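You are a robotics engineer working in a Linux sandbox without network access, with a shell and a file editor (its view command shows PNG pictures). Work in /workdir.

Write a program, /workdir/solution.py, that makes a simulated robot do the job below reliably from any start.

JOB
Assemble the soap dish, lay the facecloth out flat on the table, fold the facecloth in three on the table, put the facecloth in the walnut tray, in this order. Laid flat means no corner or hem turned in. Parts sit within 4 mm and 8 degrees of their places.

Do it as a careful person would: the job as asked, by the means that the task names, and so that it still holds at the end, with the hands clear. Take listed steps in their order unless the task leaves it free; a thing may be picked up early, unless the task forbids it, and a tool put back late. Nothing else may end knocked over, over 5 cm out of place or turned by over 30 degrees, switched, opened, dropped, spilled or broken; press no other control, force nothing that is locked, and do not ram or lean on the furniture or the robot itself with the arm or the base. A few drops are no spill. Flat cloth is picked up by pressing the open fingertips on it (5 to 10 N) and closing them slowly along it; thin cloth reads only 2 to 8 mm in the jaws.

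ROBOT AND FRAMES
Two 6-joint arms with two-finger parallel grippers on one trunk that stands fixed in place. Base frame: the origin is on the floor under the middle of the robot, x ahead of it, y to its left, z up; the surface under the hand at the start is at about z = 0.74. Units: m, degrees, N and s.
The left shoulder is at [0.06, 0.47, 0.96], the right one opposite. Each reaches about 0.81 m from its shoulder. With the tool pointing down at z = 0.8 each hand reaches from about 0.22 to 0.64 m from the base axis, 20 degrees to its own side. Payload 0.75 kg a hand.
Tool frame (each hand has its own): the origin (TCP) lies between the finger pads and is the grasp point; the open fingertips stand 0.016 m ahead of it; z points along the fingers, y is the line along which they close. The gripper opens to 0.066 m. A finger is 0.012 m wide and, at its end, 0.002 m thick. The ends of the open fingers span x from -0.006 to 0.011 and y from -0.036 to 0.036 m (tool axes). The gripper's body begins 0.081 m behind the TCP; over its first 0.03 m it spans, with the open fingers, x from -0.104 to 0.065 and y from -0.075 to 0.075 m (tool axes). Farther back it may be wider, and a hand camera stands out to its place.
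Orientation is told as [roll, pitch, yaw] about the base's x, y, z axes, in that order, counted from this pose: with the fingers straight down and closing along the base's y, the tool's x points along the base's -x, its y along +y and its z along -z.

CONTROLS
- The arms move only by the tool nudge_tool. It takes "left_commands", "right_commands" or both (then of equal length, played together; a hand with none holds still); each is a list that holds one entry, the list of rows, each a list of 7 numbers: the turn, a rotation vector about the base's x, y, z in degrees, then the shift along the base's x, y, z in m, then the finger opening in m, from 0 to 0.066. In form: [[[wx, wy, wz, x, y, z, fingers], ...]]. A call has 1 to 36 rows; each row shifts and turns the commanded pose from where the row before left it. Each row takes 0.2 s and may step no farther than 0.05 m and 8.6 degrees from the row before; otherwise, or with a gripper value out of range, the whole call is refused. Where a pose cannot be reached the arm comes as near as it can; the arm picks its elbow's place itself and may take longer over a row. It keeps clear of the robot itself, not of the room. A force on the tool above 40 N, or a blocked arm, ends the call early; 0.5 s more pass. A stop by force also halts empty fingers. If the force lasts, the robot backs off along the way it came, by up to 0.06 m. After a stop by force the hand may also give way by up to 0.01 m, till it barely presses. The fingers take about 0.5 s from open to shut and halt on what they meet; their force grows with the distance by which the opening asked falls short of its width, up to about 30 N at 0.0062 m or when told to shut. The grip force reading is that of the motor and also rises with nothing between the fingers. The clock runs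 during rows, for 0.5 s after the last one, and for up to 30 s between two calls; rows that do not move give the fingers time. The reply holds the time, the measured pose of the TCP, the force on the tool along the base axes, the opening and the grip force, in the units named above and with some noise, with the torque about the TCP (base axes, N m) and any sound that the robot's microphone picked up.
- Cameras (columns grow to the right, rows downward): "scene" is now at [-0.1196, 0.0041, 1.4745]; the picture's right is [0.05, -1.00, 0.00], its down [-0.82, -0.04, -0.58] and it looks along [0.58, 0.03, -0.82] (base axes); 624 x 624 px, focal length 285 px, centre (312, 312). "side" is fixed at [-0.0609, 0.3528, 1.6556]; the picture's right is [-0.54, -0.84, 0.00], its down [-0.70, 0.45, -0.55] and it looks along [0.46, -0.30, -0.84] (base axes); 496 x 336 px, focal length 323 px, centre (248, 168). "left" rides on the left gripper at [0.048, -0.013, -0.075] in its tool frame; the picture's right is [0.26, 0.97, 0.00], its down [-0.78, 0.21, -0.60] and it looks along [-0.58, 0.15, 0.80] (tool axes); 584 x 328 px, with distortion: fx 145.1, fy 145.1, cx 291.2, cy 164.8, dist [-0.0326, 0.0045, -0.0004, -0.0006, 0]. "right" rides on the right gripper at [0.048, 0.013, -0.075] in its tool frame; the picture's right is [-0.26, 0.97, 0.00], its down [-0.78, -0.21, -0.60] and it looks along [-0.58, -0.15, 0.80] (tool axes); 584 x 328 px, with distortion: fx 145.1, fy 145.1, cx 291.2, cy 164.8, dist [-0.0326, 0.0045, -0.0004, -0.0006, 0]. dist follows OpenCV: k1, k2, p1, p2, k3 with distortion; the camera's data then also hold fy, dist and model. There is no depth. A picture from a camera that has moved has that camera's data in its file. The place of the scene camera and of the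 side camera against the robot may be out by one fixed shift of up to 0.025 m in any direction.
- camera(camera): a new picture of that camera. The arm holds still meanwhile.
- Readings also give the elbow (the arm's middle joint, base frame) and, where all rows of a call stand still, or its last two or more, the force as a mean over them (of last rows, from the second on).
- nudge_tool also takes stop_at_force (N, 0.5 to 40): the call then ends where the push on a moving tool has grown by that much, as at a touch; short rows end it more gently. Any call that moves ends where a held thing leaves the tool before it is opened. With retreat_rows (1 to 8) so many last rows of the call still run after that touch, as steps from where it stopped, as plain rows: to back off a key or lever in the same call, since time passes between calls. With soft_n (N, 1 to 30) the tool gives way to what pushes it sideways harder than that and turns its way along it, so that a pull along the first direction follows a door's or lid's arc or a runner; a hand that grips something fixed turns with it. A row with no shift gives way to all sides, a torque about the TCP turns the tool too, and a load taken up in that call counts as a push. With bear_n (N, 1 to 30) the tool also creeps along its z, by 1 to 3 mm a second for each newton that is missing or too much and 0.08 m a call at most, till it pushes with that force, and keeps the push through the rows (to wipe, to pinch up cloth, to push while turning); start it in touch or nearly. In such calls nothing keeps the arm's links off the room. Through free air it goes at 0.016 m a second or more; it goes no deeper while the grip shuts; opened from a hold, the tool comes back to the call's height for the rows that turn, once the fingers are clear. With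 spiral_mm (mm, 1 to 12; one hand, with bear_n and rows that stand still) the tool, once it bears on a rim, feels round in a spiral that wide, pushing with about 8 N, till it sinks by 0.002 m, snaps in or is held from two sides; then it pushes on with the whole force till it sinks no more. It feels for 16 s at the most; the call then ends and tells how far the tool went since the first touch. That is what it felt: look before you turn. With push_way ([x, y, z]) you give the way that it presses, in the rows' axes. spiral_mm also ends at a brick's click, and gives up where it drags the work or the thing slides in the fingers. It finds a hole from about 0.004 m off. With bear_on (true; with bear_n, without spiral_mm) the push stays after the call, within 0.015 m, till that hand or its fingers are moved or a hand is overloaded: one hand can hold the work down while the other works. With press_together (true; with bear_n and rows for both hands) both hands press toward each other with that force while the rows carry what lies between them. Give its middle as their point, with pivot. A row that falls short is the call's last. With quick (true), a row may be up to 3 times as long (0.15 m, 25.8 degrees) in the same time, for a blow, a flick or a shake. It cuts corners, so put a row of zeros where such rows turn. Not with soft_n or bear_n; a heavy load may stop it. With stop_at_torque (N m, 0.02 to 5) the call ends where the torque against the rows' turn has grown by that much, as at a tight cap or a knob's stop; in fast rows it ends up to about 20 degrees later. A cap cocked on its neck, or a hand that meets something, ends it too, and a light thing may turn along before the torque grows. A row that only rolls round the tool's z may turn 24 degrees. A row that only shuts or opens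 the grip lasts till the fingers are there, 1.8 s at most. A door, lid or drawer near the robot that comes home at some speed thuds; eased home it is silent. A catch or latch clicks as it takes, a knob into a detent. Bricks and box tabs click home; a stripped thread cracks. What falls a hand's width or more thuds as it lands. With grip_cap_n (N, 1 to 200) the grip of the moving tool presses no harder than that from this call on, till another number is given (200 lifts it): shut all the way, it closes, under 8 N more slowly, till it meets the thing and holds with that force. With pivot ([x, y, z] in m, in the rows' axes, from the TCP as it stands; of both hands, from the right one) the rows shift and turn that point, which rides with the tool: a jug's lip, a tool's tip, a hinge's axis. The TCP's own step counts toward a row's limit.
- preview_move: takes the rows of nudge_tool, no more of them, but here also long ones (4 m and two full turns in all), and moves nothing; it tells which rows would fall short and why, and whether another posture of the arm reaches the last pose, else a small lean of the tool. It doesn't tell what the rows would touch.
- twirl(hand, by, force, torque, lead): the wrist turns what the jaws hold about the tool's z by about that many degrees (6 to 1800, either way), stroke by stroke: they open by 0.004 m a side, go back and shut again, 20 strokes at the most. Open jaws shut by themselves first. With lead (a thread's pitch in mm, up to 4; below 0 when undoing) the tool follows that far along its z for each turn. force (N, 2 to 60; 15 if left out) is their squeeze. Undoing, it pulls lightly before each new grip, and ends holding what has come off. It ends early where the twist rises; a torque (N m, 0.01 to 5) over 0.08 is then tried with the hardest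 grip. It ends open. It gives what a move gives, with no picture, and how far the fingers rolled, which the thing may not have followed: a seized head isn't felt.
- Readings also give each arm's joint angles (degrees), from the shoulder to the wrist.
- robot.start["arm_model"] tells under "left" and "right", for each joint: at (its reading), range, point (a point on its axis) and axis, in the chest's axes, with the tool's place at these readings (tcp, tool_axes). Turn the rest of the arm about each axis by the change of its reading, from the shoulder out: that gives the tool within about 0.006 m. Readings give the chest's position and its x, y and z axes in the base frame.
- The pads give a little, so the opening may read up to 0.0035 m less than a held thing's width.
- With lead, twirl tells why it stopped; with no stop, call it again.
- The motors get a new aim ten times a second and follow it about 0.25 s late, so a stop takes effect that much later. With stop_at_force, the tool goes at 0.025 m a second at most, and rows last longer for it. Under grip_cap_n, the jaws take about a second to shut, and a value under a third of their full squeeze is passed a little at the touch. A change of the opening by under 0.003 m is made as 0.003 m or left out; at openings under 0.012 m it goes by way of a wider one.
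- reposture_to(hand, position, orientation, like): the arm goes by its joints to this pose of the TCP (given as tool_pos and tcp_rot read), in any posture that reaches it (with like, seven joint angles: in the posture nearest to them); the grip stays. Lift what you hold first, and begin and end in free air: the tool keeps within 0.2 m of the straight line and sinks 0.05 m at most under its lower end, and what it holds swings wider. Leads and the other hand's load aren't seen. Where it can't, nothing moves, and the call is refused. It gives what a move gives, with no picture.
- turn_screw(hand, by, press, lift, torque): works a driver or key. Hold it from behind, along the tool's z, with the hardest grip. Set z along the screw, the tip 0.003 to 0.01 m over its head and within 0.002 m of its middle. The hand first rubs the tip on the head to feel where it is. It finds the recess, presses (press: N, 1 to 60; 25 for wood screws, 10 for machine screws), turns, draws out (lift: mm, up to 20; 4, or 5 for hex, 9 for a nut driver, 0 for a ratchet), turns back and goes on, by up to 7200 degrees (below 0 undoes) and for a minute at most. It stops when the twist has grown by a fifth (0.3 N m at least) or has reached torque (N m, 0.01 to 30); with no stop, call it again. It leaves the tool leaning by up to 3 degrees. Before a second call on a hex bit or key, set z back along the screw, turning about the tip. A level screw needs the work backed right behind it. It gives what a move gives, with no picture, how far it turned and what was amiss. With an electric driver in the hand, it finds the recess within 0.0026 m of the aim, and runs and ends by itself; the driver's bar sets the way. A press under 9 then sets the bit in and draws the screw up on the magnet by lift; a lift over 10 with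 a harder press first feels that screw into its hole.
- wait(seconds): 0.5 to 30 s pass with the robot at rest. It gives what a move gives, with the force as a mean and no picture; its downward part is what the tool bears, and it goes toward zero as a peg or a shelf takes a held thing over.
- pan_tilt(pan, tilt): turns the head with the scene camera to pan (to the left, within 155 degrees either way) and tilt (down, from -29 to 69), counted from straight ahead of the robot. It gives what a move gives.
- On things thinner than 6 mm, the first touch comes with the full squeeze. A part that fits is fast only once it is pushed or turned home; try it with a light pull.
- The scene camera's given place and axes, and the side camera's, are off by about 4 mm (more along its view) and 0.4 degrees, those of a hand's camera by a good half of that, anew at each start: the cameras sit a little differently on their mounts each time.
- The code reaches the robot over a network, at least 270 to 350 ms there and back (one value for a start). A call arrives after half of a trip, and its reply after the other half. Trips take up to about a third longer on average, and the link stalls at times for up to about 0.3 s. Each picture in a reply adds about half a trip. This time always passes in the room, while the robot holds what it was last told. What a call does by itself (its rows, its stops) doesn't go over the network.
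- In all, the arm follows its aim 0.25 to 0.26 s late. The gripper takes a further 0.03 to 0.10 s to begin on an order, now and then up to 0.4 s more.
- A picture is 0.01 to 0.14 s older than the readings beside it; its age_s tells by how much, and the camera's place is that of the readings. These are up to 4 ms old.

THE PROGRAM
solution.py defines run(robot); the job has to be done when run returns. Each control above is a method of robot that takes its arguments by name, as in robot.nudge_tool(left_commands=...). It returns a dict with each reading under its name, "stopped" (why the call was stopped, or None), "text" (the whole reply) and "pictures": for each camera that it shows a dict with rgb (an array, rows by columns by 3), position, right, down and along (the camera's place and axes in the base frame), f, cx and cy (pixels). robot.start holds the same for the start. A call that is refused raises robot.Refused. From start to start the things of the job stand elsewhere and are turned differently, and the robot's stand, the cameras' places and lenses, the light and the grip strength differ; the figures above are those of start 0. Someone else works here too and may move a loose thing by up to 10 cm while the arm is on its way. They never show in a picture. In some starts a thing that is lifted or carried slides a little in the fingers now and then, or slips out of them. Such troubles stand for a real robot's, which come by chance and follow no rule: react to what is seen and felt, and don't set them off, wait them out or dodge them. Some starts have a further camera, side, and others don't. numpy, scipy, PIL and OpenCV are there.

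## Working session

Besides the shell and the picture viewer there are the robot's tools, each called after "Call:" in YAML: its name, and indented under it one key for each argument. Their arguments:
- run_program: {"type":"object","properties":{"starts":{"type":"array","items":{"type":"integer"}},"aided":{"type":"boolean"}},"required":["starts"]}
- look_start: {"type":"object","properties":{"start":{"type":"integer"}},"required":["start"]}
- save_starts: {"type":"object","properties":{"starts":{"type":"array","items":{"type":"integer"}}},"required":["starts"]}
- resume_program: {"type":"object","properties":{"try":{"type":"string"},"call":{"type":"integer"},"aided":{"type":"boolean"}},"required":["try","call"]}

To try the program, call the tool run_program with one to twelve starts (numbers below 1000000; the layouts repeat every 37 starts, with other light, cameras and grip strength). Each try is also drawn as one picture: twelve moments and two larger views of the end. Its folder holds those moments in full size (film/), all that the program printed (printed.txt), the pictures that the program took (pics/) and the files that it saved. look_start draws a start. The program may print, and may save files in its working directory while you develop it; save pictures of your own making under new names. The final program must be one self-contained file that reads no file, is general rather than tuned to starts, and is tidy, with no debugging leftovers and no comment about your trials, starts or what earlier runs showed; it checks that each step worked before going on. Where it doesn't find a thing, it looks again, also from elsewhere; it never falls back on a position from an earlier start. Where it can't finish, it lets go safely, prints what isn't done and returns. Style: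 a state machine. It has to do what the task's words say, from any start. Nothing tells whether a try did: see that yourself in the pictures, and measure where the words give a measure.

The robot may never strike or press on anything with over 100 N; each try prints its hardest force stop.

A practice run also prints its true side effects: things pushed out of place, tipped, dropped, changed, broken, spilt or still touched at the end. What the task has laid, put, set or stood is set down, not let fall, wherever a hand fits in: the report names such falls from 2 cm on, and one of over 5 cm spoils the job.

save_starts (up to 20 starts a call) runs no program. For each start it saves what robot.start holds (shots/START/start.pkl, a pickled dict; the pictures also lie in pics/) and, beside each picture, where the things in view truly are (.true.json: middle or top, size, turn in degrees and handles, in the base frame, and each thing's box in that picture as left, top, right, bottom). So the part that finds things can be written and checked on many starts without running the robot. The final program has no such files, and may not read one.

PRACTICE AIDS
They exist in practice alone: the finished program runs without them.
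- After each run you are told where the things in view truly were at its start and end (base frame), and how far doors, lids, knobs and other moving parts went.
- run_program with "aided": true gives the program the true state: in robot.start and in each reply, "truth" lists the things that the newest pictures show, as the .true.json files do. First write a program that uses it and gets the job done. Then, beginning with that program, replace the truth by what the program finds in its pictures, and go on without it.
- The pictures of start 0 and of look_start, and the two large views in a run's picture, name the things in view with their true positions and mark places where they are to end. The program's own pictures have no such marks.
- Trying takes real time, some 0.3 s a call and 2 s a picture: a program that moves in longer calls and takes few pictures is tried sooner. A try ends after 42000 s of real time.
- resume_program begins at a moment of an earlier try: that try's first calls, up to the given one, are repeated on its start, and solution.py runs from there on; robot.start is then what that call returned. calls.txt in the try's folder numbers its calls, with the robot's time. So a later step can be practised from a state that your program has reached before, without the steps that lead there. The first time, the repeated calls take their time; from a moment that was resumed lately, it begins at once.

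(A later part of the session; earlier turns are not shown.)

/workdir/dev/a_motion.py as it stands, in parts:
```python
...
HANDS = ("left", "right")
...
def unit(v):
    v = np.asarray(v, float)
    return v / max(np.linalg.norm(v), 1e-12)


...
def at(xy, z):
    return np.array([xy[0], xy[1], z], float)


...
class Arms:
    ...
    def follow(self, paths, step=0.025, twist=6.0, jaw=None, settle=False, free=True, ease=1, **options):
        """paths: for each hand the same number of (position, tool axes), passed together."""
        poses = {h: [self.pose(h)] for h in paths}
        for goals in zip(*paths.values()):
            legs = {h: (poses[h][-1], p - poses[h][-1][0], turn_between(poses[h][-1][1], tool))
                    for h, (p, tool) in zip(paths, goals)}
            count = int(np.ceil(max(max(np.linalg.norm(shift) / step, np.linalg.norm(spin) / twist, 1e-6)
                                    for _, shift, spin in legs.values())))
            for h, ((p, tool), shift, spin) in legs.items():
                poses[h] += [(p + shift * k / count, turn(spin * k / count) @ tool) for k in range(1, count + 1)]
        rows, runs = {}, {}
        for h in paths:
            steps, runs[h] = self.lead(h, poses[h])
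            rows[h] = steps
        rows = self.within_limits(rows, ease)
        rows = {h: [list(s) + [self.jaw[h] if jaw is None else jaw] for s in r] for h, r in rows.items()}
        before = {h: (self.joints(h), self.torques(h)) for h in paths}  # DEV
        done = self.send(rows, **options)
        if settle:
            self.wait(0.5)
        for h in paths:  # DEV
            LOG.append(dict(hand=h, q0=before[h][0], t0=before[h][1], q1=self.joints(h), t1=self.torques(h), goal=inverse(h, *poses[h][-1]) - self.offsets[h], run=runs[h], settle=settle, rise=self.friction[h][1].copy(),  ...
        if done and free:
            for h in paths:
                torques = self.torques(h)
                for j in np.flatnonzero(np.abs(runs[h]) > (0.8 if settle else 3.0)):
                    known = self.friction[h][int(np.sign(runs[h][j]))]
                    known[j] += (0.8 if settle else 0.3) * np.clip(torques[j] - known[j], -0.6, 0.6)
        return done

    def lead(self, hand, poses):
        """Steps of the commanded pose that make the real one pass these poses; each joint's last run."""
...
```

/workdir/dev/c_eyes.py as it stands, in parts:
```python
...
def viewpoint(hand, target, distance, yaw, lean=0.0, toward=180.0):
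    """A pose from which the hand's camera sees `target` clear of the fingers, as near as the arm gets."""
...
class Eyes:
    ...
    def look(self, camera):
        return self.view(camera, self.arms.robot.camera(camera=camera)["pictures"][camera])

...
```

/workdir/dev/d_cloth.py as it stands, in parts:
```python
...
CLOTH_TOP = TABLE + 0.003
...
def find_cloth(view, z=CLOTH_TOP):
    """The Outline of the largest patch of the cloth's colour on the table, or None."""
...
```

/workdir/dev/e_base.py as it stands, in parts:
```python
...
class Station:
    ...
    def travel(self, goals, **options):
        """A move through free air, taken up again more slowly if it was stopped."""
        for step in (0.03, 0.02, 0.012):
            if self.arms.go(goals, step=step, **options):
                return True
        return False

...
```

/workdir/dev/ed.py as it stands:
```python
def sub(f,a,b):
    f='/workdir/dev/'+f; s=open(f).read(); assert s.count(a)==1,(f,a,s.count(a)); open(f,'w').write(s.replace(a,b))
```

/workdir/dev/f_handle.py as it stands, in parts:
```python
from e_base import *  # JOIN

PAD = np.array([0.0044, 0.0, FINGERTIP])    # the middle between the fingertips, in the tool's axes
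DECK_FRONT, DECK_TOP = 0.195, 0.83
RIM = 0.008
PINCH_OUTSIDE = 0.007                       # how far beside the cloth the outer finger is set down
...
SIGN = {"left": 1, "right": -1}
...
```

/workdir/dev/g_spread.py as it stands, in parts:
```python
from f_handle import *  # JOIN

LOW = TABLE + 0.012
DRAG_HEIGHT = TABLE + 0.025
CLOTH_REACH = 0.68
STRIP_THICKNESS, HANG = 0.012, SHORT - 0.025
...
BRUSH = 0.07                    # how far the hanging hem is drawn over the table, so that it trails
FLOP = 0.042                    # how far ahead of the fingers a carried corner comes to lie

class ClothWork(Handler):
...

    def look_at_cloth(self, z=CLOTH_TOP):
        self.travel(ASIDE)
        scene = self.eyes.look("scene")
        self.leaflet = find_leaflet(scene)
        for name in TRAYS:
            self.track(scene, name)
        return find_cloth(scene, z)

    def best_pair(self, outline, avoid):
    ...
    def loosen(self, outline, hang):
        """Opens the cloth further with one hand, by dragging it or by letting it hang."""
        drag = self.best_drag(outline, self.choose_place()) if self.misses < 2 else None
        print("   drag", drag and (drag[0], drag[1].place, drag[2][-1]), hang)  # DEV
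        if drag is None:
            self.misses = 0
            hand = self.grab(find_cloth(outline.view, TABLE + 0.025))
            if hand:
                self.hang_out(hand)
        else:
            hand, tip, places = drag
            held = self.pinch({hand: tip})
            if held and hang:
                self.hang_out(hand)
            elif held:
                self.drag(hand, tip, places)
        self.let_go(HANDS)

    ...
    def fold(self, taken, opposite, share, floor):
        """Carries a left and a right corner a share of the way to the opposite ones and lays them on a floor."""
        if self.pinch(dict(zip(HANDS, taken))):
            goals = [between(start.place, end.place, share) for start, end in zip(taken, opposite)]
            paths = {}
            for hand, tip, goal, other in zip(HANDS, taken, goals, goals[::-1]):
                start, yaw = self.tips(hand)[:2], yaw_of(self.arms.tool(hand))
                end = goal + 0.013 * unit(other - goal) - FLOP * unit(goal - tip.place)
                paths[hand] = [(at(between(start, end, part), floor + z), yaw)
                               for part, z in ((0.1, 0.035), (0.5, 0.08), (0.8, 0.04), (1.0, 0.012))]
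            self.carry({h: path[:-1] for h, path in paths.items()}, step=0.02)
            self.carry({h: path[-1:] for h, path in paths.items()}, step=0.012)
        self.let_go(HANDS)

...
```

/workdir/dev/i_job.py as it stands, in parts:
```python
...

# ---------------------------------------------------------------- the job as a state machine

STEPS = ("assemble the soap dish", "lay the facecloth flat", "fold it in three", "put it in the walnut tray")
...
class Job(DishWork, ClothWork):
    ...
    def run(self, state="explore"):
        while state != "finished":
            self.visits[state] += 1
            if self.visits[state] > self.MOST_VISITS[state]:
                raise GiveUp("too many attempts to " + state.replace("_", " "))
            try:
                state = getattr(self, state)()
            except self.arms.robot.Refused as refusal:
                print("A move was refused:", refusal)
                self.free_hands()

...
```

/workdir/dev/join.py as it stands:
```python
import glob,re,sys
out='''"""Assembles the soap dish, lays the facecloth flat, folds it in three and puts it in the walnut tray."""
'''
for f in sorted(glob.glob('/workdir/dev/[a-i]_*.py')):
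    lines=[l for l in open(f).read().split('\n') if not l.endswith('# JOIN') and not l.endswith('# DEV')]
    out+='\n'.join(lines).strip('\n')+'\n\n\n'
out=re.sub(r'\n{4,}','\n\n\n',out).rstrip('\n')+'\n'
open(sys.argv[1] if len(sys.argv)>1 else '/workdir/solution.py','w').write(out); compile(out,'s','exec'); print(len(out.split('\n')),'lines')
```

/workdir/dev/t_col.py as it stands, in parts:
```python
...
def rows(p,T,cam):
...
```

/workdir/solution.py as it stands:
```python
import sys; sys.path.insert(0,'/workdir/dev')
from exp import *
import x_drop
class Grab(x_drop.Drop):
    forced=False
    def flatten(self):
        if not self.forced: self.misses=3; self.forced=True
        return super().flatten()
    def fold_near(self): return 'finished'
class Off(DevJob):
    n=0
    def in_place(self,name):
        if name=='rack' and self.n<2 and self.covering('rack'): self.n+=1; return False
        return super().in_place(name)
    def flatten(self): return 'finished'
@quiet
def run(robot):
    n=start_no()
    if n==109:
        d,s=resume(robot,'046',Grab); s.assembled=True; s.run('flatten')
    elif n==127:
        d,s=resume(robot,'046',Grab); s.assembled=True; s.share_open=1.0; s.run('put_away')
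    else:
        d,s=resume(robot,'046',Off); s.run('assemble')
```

```bash
cd /workdir/dev && python3 - <<'E'
from ed import sub
sub('a_motion.py','''        for h in paths:
            steps, runs[h] = self.lead(h, poses[h])
            rows[h] = steps
''','''        for h in paths:
            rows[h], runs[h] = self.lead(h, poses[h])
''')
sub('e_base.py','# ---------------------------------------------------------------- the job\n','# ---------------------------------------------------------------- finding the things on the table\n')
sub('f_handle.py','from e_base import *  # JOIN\n\n','from e_base import *  # JOIN\n\n# ---------------------------------------------------------------- taking hold\n\n')
sub('g_spread.py','from f_handle import *  # JOIN\n\n','from f_handle import *  # JOIN\n\n# ---------------------------------------------------------------- working the cloth\n\n')
sub('g_spread.py','''        return find_cloth(scene, z)
''','''        outline = find_cloth(scene, z)
        for hand in HANDS:
            if outline is None:
                self.travel({hand: viewpoint(hand, at((MIDDLE, 0.25 * SIGN[hand]), TABLE), 0.3, 0, 15)})
                outline = find_cloth(self.eyes.look(hand), z)
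                self.travel(ASIDE)
        return outline
''')
sub('g_spread.py','''    def look_at_cloth(self, z=CLOTH_TOP):
''','''    def look_at_cloth(self, z=CLOTH_TOP):
        """The cloth's outline, from the hands' cameras if the scene camera doesn't show it, or None."""
''')
sub('g_spread.py','find_cloth(outline.view, TABLE + 0.025))','find_cloth(outline.view, TABLE + 0.025) or outline)')
sub('g_spread.py','goal + 0.013 * unit(other - goal)','goal + INSET * unit(other - goal)')
sub('g_spread.py','''FLOP = 0.042 ''','''INSET = 0.013                   # how far inside the cloth's side the fingers hold a corner
FLOP = 0.042 ''')
sub('i_job.py','''            except self.arms.robot.Refused as refusal:
                print("A move was refused:", refusal)
''','''            except (self.arms.robot.Refused, ValueError, cv2.error) as trouble:
                print("Beginning the step anew after:", trouble)
''')
E
python3 join.py /tmp/s.py; awk 'length>120{print FILENAME": "FNR": "length": "$0}' [a-i]_*.py | grep -v "# DEV"
```

```text
1711 lines
b_vision.py: 215: 125:                 for mirror in np.array([[1, 1, 1], [1, -1, 1]]) for start, end, outward, shares in lines for share in shares]
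b_vision.py: 300: 121:             likeness = cv2.matchTemplate(image, pattern, cv2.TM_CCOEFF_NORMED) * np.minimum(spread / (0.6 * contrast), 1)
b_vision.py: 319: 122:     votes = (tray.astype(np.float32) - other) * (view.sample(view.clear, pixels) > 0.9) * (plan.grid()[..., 0] < FARTHEST)
b_vision.py: 324: 124:         likeness = cv2.matchTemplate(votes, np.float32(0.65 * inner / inner.sum() - 0.35 * ring / ring.sum()), cv2.TM_CCORR)
c_eyes.py: 121: 124:     likeness, thing = search_tray(view, name, centre, reach) if name in TRAYS else search(view, name, foot_z, centre, reach)
d_cloth.py: 65: 121:         """Its four sharpest tips, if it fills them: near left, far left, far right, near right, seen along a heading."""
d_cloth.py: 135: 121:     labels, count = ndimage.label((light > -0.15) & (yellow < -0.3) & (red > -0.7) & (np.abs(grid[..., 0] - 0.75) < 0.2))
f_handle.py: 125: 128:         if None in poses.values() or not self.travel({h: (p + 0.07 * UP, tool) for h, (p, tool) in poses.items()}, jaw=opening):
g_spread.py: 10: 121:           (0.057, 0.002, 0.096), (0.089, 0.003, 0.048), (0.104, 0.004, 0.02)]       # from the middle of the tray's floor
g_spread.py: 64: 132:                     if self.things["grey tray"].distance(np.linspace(*path, 20)).min() < 0.12 and tip.place[1] > via[1] > corner[1]:
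g_spread.py: 134: 123:             along, across, near = unit(place[1] - place[0]), heading(place[0] - place[3]), between(place[0], place[3], 0.5)
g_spread.py: 144: 125:                 return {h: (at(centre + SIGN[h] * span / 2 * way(heading(line) + spin), z), np.clip(yaws[h] + spin, -75, 75))
g_spread.py: 150: 121:             rise += [stops(between(middle, top, k), TABLE + between(0.06, hang + 0.04, k), k) for k in (0.33, 0.67, 1.0)]
g_spread.py: 177: 125:         tips = sorted((Tip(head, 180, heading(tail - head), thickness=STRIP_THICKNESS) for head, tail in (ends, ends[::-1])),
g_spread.py: 190: 129:             self.carry({"left": [(at(start - run * way(tips[1].inward), LOW + 0.005), yaw) for run in (0.005, 0.04)]}, step=0.01)
g_spread.py: 203: 124:         rise = [(at(start, TABLE + 0.05), yaw), (at(above, TABLE + 0.9 * HANG), yaw), (at(above, TABLE + HANG + 0.06), yaw)]
g_spread.py: 210: 128:             over, *down = [(at(tray.foot, TRAY_FLOOR) + rot_z(tray.yaw) @ stop, wrap(tray.yaw + 180 + skew)) for stop in LAYING]
h_dish.py: 14: 129: TIPPED = [(0, 0, 0), (0, 0.003, 0, 0.006, 13, 0), (0, -0.003, 0, 0.006, -13, 0), (0, 0, 0, 0.006, 0, 7), (0, 0, 0, 0.006, 0, -7)]
h_dish.py: 41: 129:         return dish.distance(rack.foot) < -0.015 and rack.tilt < 2.5 and abs(rack.foot[2] - dish.foot[2] - SEAT["rack"]) < 0.0045
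h_dish.py: 105: 124:                     self.things.update({p.name: Thing(p.name, at(found.foot, p.foot[2]), found.axes) for p in pile[:count]})
h_dish.py: 155: 130:         self.arms.go({FITTER: (goal.foot - tool @ held.foot, tool)}, step=step, twist=3.0, ease=ease, settle=True, free=ease == 1)
h_dish.py: 180: 123:         return [Thing(name, [0, aside, up], turn([roll, 0, 0])).out_of(seat.foot, seat.axes) for aside, up, roll in stages]
i_job.py: 16: 124:     MOST_VISITS = {"explore": 6, "assemble": 18, "flatten": 25, "fold_near": 8, "fold_far": 12, "put_away": 10, "check": 10}
```

```bash
cd /workdir; ls; ls dev; wc -l dev/[a-i]_*.py; awk 'length>120 {print FILENAME": "FNR": "length}' dev/[a-i]_*.py | head -50
```

```text
cal
dev
pics
runs
shots
solution.py
start0
view
__pycache__
a_motion.py
b_vision.py
baseline1.py.txt
c_eyes.py
d_cloth.py
dbg.py
e_base.py
ed.py
exp.py
f_handle.py
g_spread.py
h_dish.py
i_job.py
join.py
last_joined.txt
lib0.py
poses.pkl
replay.py
sheet.py
summary.txt
t_blobs.py
t_cal.py
t_col.py
t_end.py
t_ends.py
t_find.py
t_finger.py
t_finger2.py
t_fit.py
t_flat.py
t_flat2.py
t_flat3.py
t_flat4.py
t_hang.py
t_heap.py
t_jump.py
t_leaf.py
t_margin.py
t_out.py
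t_place.py
t_plan.py
t_rack.py
t_round.py
t_search.py
t_shape.py
t_soap.py
t_soapfit.py
t_soapq.py
t_soapvar.py
t_things.py
t_x.py
util.py
x_dish.py
x_drop.py
x_force.py
x_full.py
x_res.py
x_tour.py
  232 dev/a_motion.py
  390 dev/b_vision.py
  124 dev/c_eyes.py
  137 dev/d_cloth.py
   87 dev/e_base.py
  172 dev/f_handle.py
  216 dev/g_spread.py
  228 dev/h_dish.py
  151 dev/i_job.py
 1737 total
dev/a_motion.py: 184: 282
dev/b_vision.py: 215: 125
dev/b_vision.py: 300: 121
dev/b_vision.py: 319: 122
dev/b_vision.py: 324: 124
dev/c_eyes.py: 121: 124
dev/d_cloth.py: 65: 121
dev/d_cloth.py: 135: 121
dev/f_handle.py: 125: 128
dev/f_handle.py: 142: 147
dev/f_handle.py: 164: 138
dev/f_handle.py: 166: 172
dev/g_spread.py: 10: 121
dev/g_spread.py: 64: 132
dev/g_spread.py: 134: 123
dev/g_spread.py: 144: 125
dev/g_spread.py: 150: 121
dev/g_spread.py: 177: 125
dev/g_spread.py: 190: 129
dev/g_spread.py: 203: 124
dev/g_spread.py: 210: 128
dev/h_dish.py: 14: 129
dev/h_dish.py: 41: 129
dev/h_dish.py: 61: 125
dev/h_dish.py: 72: 135
dev/h_dish.py: 105: 124
dev/h_dish.py: 155: 130
dev/h_dish.py: 165: 170
dev/h_dish.py: 180: 123
dev/h_dish.py: 187: 131
dev/i_job.py: 16: 124
```

```bash
cd /workdir; python3 dev/join.py /tmp/s.py; wc -l /tmp/s.py; sed -n 1,420p /tmp/s.py
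```

```text
1711 lines
1710 /tmp/s.py
"""Assembles the soap dish, lays the facecloth flat, folds it in three and puts it in the walnut tray."""
import copy
import functools

import cv2
import numpy as np
from scipy import ndimage, spatial
from scipy.spatial.transform import Rotation

HANDS = ("left", "right")
UP = np.array([0.0, 0.0, 1.0])

# ---------------------------------------------------------------- the arms

SHOULDER = {"left": np.array([0.06, 0.47, 0.96]), "right": np.array([0.06, -0.47, 0.96])}
UPPER_ARM, UPPER_ARM_BEND, FOREARM, TOOL_LENGTH = 0.30585, 11.227, 0.3, 0.1997
FINGERTIP = 0.016
OPEN = 0.066
JOINT_GIVE = np.array([0.40, 0.47, 0.24, 2.5, 1.15, 2.5])                # degrees per N m
FRICTION_RISING = np.array([-0.25, -1.45, -1.4, -0.05, -0.25, -0.04])   # N m, refined on the way
FRICTION_FALLING = np.array([0.2, 2.6, 1.85, 0.05, 0.25, 0.02])


def unit(v):
    v = np.asarray(v, float)
    return v / max(np.linalg.norm(v), 1e-12)


def heading(v):
    return float(np.degrees(np.arctan2(v[1], v[0])))


def way(degrees):
    return np.array([np.cos(np.radians(degrees)), np.sin(np.radians(degrees))])


def wrap(degrees, period=360.0):
    return (degrees + period / 2) % period - period / 2


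def at(xy, z):
    return np.array([xy[0], xy[1], z], float)


def turn(vector):
    return Rotation.from_rotvec(vector, degrees=True).as_matrix()


def turn_between(start, end):
    return Rotation.from_matrix(end @ start.T).as_rotvec(degrees=True)


def rot_z(degrees):
    c, s = way(degrees)
    return np.array([[c, -s, 0], [s, c, 0], [0, 0, 1.0]])


def rot_y(degrees):
    c, s = way(degrees)
    return np.array([[c, 0, s], [0, 1.0, 0], [-s, 0, c]])


def pointing(yaw, lean=0.0, toward=0.0):
    """Tool axes with the fingers down, turned by yaw, their tips then leant toward a heading."""
    c, s = way(toward)
    return turn(lean * np.array([s, -c, 0.0])) @ rot_z(yaw) @ np.diag([-1.0, 1.0, -1.0])


def forward(hand, q):
    """TCP place, tool axes, and each joint's axis and a point on it."""
    waist = rot_z(q[0])
    elbow = SHOULDER[hand] + UPPER_ARM * (waist @ rot_y(q[1] + UPPER_ARM_BEND))[:, 2]
    forearm = waist @ rot_y(q[1] + q[2])
    wrist = elbow + FOREARM * forearm[:, 2]
    rolled = forearm @ rot_z(q[3])
    tool = rolled @ rot_y(q[4]) @ rot_z(q[5])
    axes = np.array([UP, waist[:, 1], waist[:, 1], forearm[:, 2], rolled[:, 1], tool[:, 2]])
    points = np.array([SHOULDER[hand], SHOULDER[hand], elbow, wrist, wrist, wrist])
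    return wrist + TOOL_LENGTH * tool[:, 2], tool, axes, points


def inverse(hand, position, tool):
    w = position - TOOL_LENGTH * tool[:, 2] - SHOULDER[hand]
    d = np.linalg.norm(w)
    slope = np.degrees(np.arctan2(np.hypot(w[0], w[1]), w[2]))
    above = np.degrees(np.arccos(np.clip((UPPER_ARM**2 + d * d - FOREARM**2) / (2 * UPPER_ARM * d), -1, 1)))
    below = np.degrees(np.arccos(np.clip((FOREARM**2 + d * d - UPPER_ARM**2) / (2 * FOREARM * d), -1, 1)))
    shoulder = slope - above - UPPER_ARM_BEND
    m = (rot_z(heading(w)) @ rot_y(slope + below)).T @ tool
    return np.array([heading(w), shoulder, slope + below - shoulder, heading(m[:2, 2]),
                     np.degrees(np.arccos(np.clip(m[2, 2], -1, 1))), heading([-m[2, 0], m[2, 1]])])


def lean_of(tool):
    return float(np.degrees(np.arccos(np.clip(-tool[2, 2], -1, 1))))


def reachable(hand, position, tool):
    """Whether the joints keep clear of their limits; the shoulder comes nearer to its own once the tool leans far."""
    q = inverse(hand, position, tool)
    shoulder = np.interp(lean_of(tool), (28, 42), (60, 67))
    return -60 < q[1] < shoulder and 42 < q[2] < 160 and abs(q[3]) < 120 and 15 < q[4] < 116 and abs(q[5]) < 165


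def reaching(hand, position, yaw, lean=0):
    """The most upright tool axes with this yaw that the arm can hold at a place."""
    outward = heading(position - SHOULDER[hand])
    for degrees in range(lean, 85):
        tool = pointing(yaw, degrees, outward)
        if reachable(hand, position, tool):
            return tool
    return pointing(yaw, 60, outward)


class Arms:
    """Moves both hands along paths, leading each joint by what its friction holds back."""

    def __init__(self, robot):
        self.robot = robot
        self.reply = robot.start
        self.offsets = {h: np.zeros(6) for h in HANDS}
        self.jaw = {h: 0.0 if self.reply[h + "_gripper_force"] > 8 else min(self.width(h), OPEN) for h in HANDS}
        self.friction = {h: {1: FRICTION_RISING.copy(), -1: FRICTION_FALLING.copy()} for h in HANDS}

    def joints(self, hand):
        """The joint angles as the motors read them."""
        turned = Rotation.from_euler("xyz", self.reply[hand + "_tcp_rot"], degrees=True).as_matrix()
        return inverse(hand, np.array(self.reply[hand + "_tool_pos"], float), turned @ pointing(0))

    def pose(self, hand):
        return forward(hand, self.joints(hand) + self.offsets[hand])[:2]

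    def position(self, hand):
        return self.pose(hand)[0]

    def tool(self, hand):
        return self.pose(hand)[1]

    def width(self, hand):
        return float(self.reply[hand + "_grip_width"])

    def torques(self, hand):
        _, _, axes, points = forward(hand, self.joints(hand))
        arm = np.cross(axes[:3], points[3] - points[:3]) @ np.array(self.reply[hand + "_force"], float)
        return np.r_[arm, axes[3:] @ np.array(self.reply[hand + "_wrist_torque"], float)]

    def send(self, rows, **options):
        count = max(len(r) for r in rows.values())
        rows = {h: [[float(x) for x in row] for row in r] + [[0.0] * 6 + [float(r[-1][6])]] * (count - len(r))
                for h, r in rows.items()}
        for first in range(0, count, 36):
            part = {h: r[first:first + 36] for h, r in rows.items()}
            self.reply = self.robot.nudge_tool(**{h + "_commands": [r] for h, r in part.items()}, **options)
            self.jaw.update({h: r[-1][6] for h, r in part.items()})
            if self.reply["stopped"] or "out of reach" in self.reply["text"]:
                return False
        return True

    def wait(self, seconds):
        self.reply = self.robot.wait(seconds=seconds)

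    def follow(self, paths, step=0.025, twist=6.0, jaw=None, settle=False, free=True, ease=1, **options):
        """paths: for each hand the same number of (position, tool axes), passed together."""
        poses = {h: [self.pose(h)] for h in paths}
        for goals in zip(*paths.values()):
            legs = {h: (poses[h][-1], p - poses[h][-1][0], turn_between(poses[h][-1][1], tool))
                    for h, (p, tool) in zip(paths, goals)}
            count = int(np.ceil(max(max(np.linalg.norm(shift) / step, np.linalg.norm(spin) / twist, 1e-6)
                                    for _, shift, spin in legs.values())))
            for h, ((p, tool), shift, spin) in legs.items():
                poses[h] += [(p + shift * k / count, turn(spin * k / count) @ tool) for k in range(1, count + 1)]
        rows, runs = {}, {}
        for h in paths:
            rows[h], runs[h] = self.lead(h, poses[h])
        rows = self.within_limits(rows, ease)
        rows = {h: [list(s) + [self.jaw[h] if jaw is None else jaw] for s in r] for h, r in rows.items()}
        done = self.send(rows, **options)
        if settle:
            self.wait(0.5)
        if done and free:
            for h in paths:
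                torques = self.torques(h)
                for j in np.flatnonzero(np.abs(runs[h]) > (0.8 if settle else 3.0)):
                    known = self.friction[h][int(np.sign(runs[h][j]))]
                    known[j] += (0.8 if settle else 0.3) * np.clip(torques[j] - known[j], -0.6, 0.6)
        return done

    def lead(self, hand, poses):
        """Steps of the commanded pose that make the real one pass these poses; each joint's last run."""
        lag = -JOINT_GIVE * self.torques(hand)
        rising, falling = (-JOINT_GIVE * self.friction[hand][s] for s in (1, -1))
        q = inverse(hand, *poses[0]) - self.offsets[hand]
        position, tool = forward(hand, q + lag)[:2]
        steps, run = [], np.zeros(6)
        for pose in poses[1:]:
            change = wrap(inverse(hand, *pose) - self.offsets[hand] - q)
            q = q + change
            run = np.where(run * change > 0, run + change, change)
            lag = np.clip(lag, falling, rising)
            lag = lag + (np.where(change > 0, rising, falling) - lag) * np.minimum(np.abs(change) / 0.25, 1.0)
            new_position, new_tool = forward(hand, q + lag)[:2]
            steps.append(np.r_[turn_between(tool, new_tool), new_position - position])
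            position, tool = new_position, new_tool
        return steps, run

    @staticmethod
    def within_limits(rows, ease):
        cut = {h: [] for h in rows}
        for steps in zip(*rows.values()):
            count = int(max(max(np.linalg.norm(s[:3]) / 8.4, np.linalg.norm(s[3:]) / 0.048) for s in steps)) + ease
            for h, s in zip(rows, steps):
                cut[h] += [s / count] * count
        return cut

    def go(self, goals, within=None, tries=3, **options):
        """Moves each hand to a (position, tool axes); with `within`, corrects till it is that near."""
        done = self.follow({h: [g] for h, g in goals.items()}, **options)
        for _ in range(tries if within and done else 0):
            off = {h: [g] for h, g in goals.items() if np.linalg.norm(self.position(h) - g[0]) > within}
            if not off:
                break
            self.follow(off)
        return done

    def jaws(self, hands, opening, rows=1, **options):
        return self.send({h: [[0.0] * 6 + [w] for w in np.linspace(self.jaw[h], opening, rows + 1)[1:]]
                          for h in hands}, **options)


# ---------------------------------------------------------------- pictures

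TABLE = 0.74
FARTHEST = 0.72
MIDDLE, DEPTH = 0.4, 0.19       # things are looked for this near to this x, between the robot's deck and the leaflet
MIX = np.array([[1 / 3, 2, 0], [1 / 3, -2, 2], [1 / 3, 0, -2]], np.float32)


def shades(rgb):
    """Brightness, redness and yellowness on a log scale, where light and colour cast only add."""
    return np.log(np.asarray(rgb, np.float32) + 12) @ MIX


class View:
    """A picture with its camera. The rows of `axes` are the picture's right, down and along."""

    def __init__(self, picture):
        self.rgb = np.asarray(picture["rgb"], np.float32)
        self.shades = shades(cv2.GaussianBlur(self.rgb, (0, 0), 0.6))
        self.eye = np.array(picture["position"], float)
        u, _, v = np.linalg.svd(np.array([picture["right"], picture["down"], picture["along"]], float))
        self.axes = u @ v
        self.lens = np.array([[picture["f"], 0, picture["cx"] - 0.5],
                              [0, picture.get("fy", picture["f"]), picture["cy"] - 0.5], [0, 0, 1]])
        self.dist = np.array(picture.get("dist", np.zeros(5)), float)
        self.clear = np.ones(self.rgb.shape[:2], np.float32)

    def posed(self, eye, axes):
        view = copy.copy(self)
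        view.eye, view.axes = eye, axes
        return view

    def hide_fingers(self):
        """Marks the black fingers, which reach in from the lower edge of a hand camera's picture."""
        dark = (cv2.blur(self.rgb, (3, 3)).max(2) < 62).astype(np.uint8)
        bulk = cv2.morphologyEx(dark, cv2.MORPH_OPEN, np.ones((9, 9), np.uint8))
        labels = cv2.connectedComponents(bulk)[1]
        fingers = np.isin(labels, labels[-12][labels[-12] > 0]).astype(np.uint8)
        for _ in range(14):
            fingers = cv2.dilate(fingers, np.ones((3, 3), np.uint8)) & dark
        self.clear = 1.0 - cv2.dilate(fingers, np.ones((7, 7), np.uint8)).astype(np.float32)

    def without(self, *things):
        """The same view with whatever lies behind these things hidden."""
        view = copy.copy(self)
        view.clear = self.clear.copy()
        for thing in things:
            rim = thing.shape.sides()[0]
            pixels = self.pixels(thing.foot + np.vstack([rim, rim + thing.shape.size[2] * UP]) @ thing.axes.T)
            hull = cv2.convexHull(np.int32(np.round(pixels)))
            cv2.polylines(cv2.fillConvexPoly(view.clear, hull, 0.0), [hull], True, 0.0, 3)
        return view

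    def in_sight(self, thing):
        """The share of a thing's outline that nothing hides."""
        points, _, _, weights = thing.shape.outline((self.eye - thing.foot) @ thing.axes)
        clear = self.sample(self.clear, self.pixels(thing.foot + points @ thing.axes.T)[None])[0] > 0.99
        return weights[clear].sum() / weights.sum()

    def shows(self, thing):
        return self.sample(self.clear, self.pixels(np.c_[thing.corners(), [thing.foot[2]] * 4])[None]).sum() > 1.5

    def wood(self):
        """The shades of the bare table top in this picture."""
        pixels = Plan((0.45, 0.0), 0.4, 0.008).pixels(self, TABLE)
        seen = self.sample(self.shades, pixels)[self.sample(self.clear, pixels) > 0.9]
        wood = seen[(seen[:, 0] > 4.6) & (seen[:, 2] > 0.15)]
        return np.median(wood, axis=0) if len(wood) > 50 else shades(WOOD)

    def pixels(self, points, eye=None, axes=None):
        d = (np.asarray(points, float) - (self.eye if eye is None else eye)) @ (self.axes if axes is None else axes).T
        depth = np.maximum(d[..., 2], 0.3 * np.hypot(d[..., 0], d[..., 1]) + 1e-9)
        x, y = d[..., 0] / depth, d[..., 1] / depth
        k1, k2, p1, p2, k3 = self.dist
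        r2 = x * x + y * y
        gain = 1 + r2 * (k1 + r2 * (k2 + r2 * k3))
        x, y = x * gain + 2 * p1 * x * y + p2 * (r2 + 2 * x * x), y * gain + p1 * (r2 + 2 * y * y) + 2 * p2 * x * y
        return np.stack([self.lens[0, 0] * x + self.lens[0, 2], self.lens[1, 1] * y + self.lens[1, 2]], -1)

    def on_level(self, pixels, z):
        flat = cv2.undistortPoints(np.asarray(pixels, float).reshape(-1, 1, 2), self.lens, self.dist)[:, 0]
        rays = np.c_[flat, np.ones(len(flat))] @ self.axes
        return self.eye + rays * ((z - self.eye[2]) / np.minimum(rays[:, 2:], -1e-3))

    def sample(self, image, pixels):
        pixels = np.asarray(pixels, np.float32)
        return cv2.remap(image, pixels[..., 0], pixels[..., 1], cv2.INTER_LINEAR, borderValue=0)


class Plan:
    """A square of the table seen from straight above: rows run along x, columns along y."""

    def __init__(self, centre, half, grain, yaw=0.0):
        self.centre, self.grain = np.array(centre[:2], float), grain
        self.middle = int(round(half / grain))
        self.turn = rot_z(yaw)[:2, :2]

    def places(self, cells):
        return self.centre + (np.asarray(cells, float) - self.middle) * self.grain @ self.turn.T

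    def cells(self, places):
        return (np.asarray(places, float)[..., :2] - self.centre) @ self.turn / self.grain + self.middle

    def grid(self):
        return self.places(np.moveaxis(np.indices((2 * self.middle + 1,) * 2), 0, -1))

    def beyond(self, first, shape):
        """Which cells of a block lie where no thing is looked for."""
        return np.abs(self.places(first + np.moveaxis(np.indices(shape), 0, -1))[..., 0] - MIDDLE) > DEPTH

    def pixels(self, view, z):
        grid = self.grid()
        return view.pixels(np.dstack([grid, np.full(grid.shape[:2], z)]))


# ---------------------------------------------------------------- rigid things

GREY, WOOD, WHITE, SHADOW = (130, 133, 138), (205, 170, 120), (232, 229, 225), (50, 48, 45)


class Shape:
    """A rounded box standing on its foot. `tell` weighs the shades so that the box is the higher."""

    def __init__(self, size, colour, tell, corner, rounding=0.0, taper=0.0, grounds=(GREY, WOOD)):
        self.size, self.colour, self.tell = np.array(size), colour, np.array(tell, np.float32)
        self.corner, self.rounding, self.taper, self.grounds = corner, rounding, taper, grounds
        self.count = (self.size / 2 - corner) / 0.002

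    def profile(self, colours, wood):
        """From the colours along lines across its outline, a value that falls where they leave it."""
        return colours / colours.max(1, keepdims=True) @ MIX @ self.tell

    def pattern(self, x, y, ground):
        inside = (np.abs(x) < self.size[0] / 2) & (np.abs(y) < self.size[1] / 2)
        return np.where(inside[..., None], self.colour, ground)

    def sides(self):
        """Points of the footprint's straight sides and their outward normals."""
        points, normals = [], []
        for k in (0, 1):
            run = self.size[1 - k] / 2 - self.corner
            along = np.linspace(-run, run, int(np.clip(round(self.count[1 - k]), 8, 30)))
            for sign in (-1, 1):
                points.append(np.outer(along, np.eye(3)[1 - k]) + sign * self.size[k] / 2 * np.eye(3)[k])
                normals.append(np.tile(sign * np.eye(3)[k], (len(along), 1)))
        return np.vstack(points), np.vstack(normals)

    def outline(self, eye):
        """Points of the outline seen from `eye`, their tangents, outward normals and weights."""
        points, normals = self.sides()
        top = points + (self.size[2] - self.rounding) * UP - self.rounding * normals
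        foot = points + self.rounding * UP - (self.rounding + self.taper) * normals
        tangents = np.cross(UP, normals)
        facing = np.einsum("ij,ij->i", np.cross(tangents, top - foot), eye - top) > 0
        core = np.where(facing[:, None], foot, top)
        across = np.cross(tangents, eye - core)
        across /= np.linalg.norm(across, axis=1, keepdims=True)
        return core + self.rounding * across, tangents, across, np.where(facing, 0.35, 1.0)


class Slats(Shape):
    """The rack: four slats on two cross bars."""
    WIDTH, PITCH = 0.010, 0.016

    def profile(self, colours, wood):
        _, red, yellow = np.moveaxis(np.log(colours) @ MIX - wood, -1, 0)
        bamboo = colours.mean(-1) * np.clip((yellow + 0.55) / 0.45, 0, 1)
        return bamboo / np.maximum(bamboo.max(1, keepdims=True), 0.5 * np.exp(wood[0]))

    def pattern(self, x, y, ground):
        inside = (np.abs(x) < self.size[0] / 2) & (np.abs(y) < self.size[1] / 2)
        slat = np.abs(y % self.PITCH - self.PITCH / 2) < self.WIDTH / 2
        gap = 0.75 * np.array(SHADOW) + 0.25 * np.array(ground)
        return np.where(inside[..., None], np.where(slat[..., None], self.colour, gap), ground)

    def outline(self, eye):
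        points, normals = [], []
        for middle in (np.arange(4) - 1.5) * self.PITCH:
            for sign in (-1, 1):
                for x in np.linspace(-0.048, 0.048, 14):
                    points.append([x, middle + sign * self.WIDTH / 2, self.size[2]])
                    normals.append([0, sign, 0])
                for y in (-0.002, 0, 0.002):
                    points.append([sign * self.size[0] / 2, middle + y, self.size[2]])
                    normals.append([sign, 0, 0])
        points, normals = np.array(points), np.array(normals, float)
        facing = np.einsum("ij,ij->i", normals, eye - points) > 0.004
        return points, np.cross(UP, normals), normals, np.where(facing, 0.15, 1.0) * (1 + 2 * np.abs(normals[:, 0]))
```

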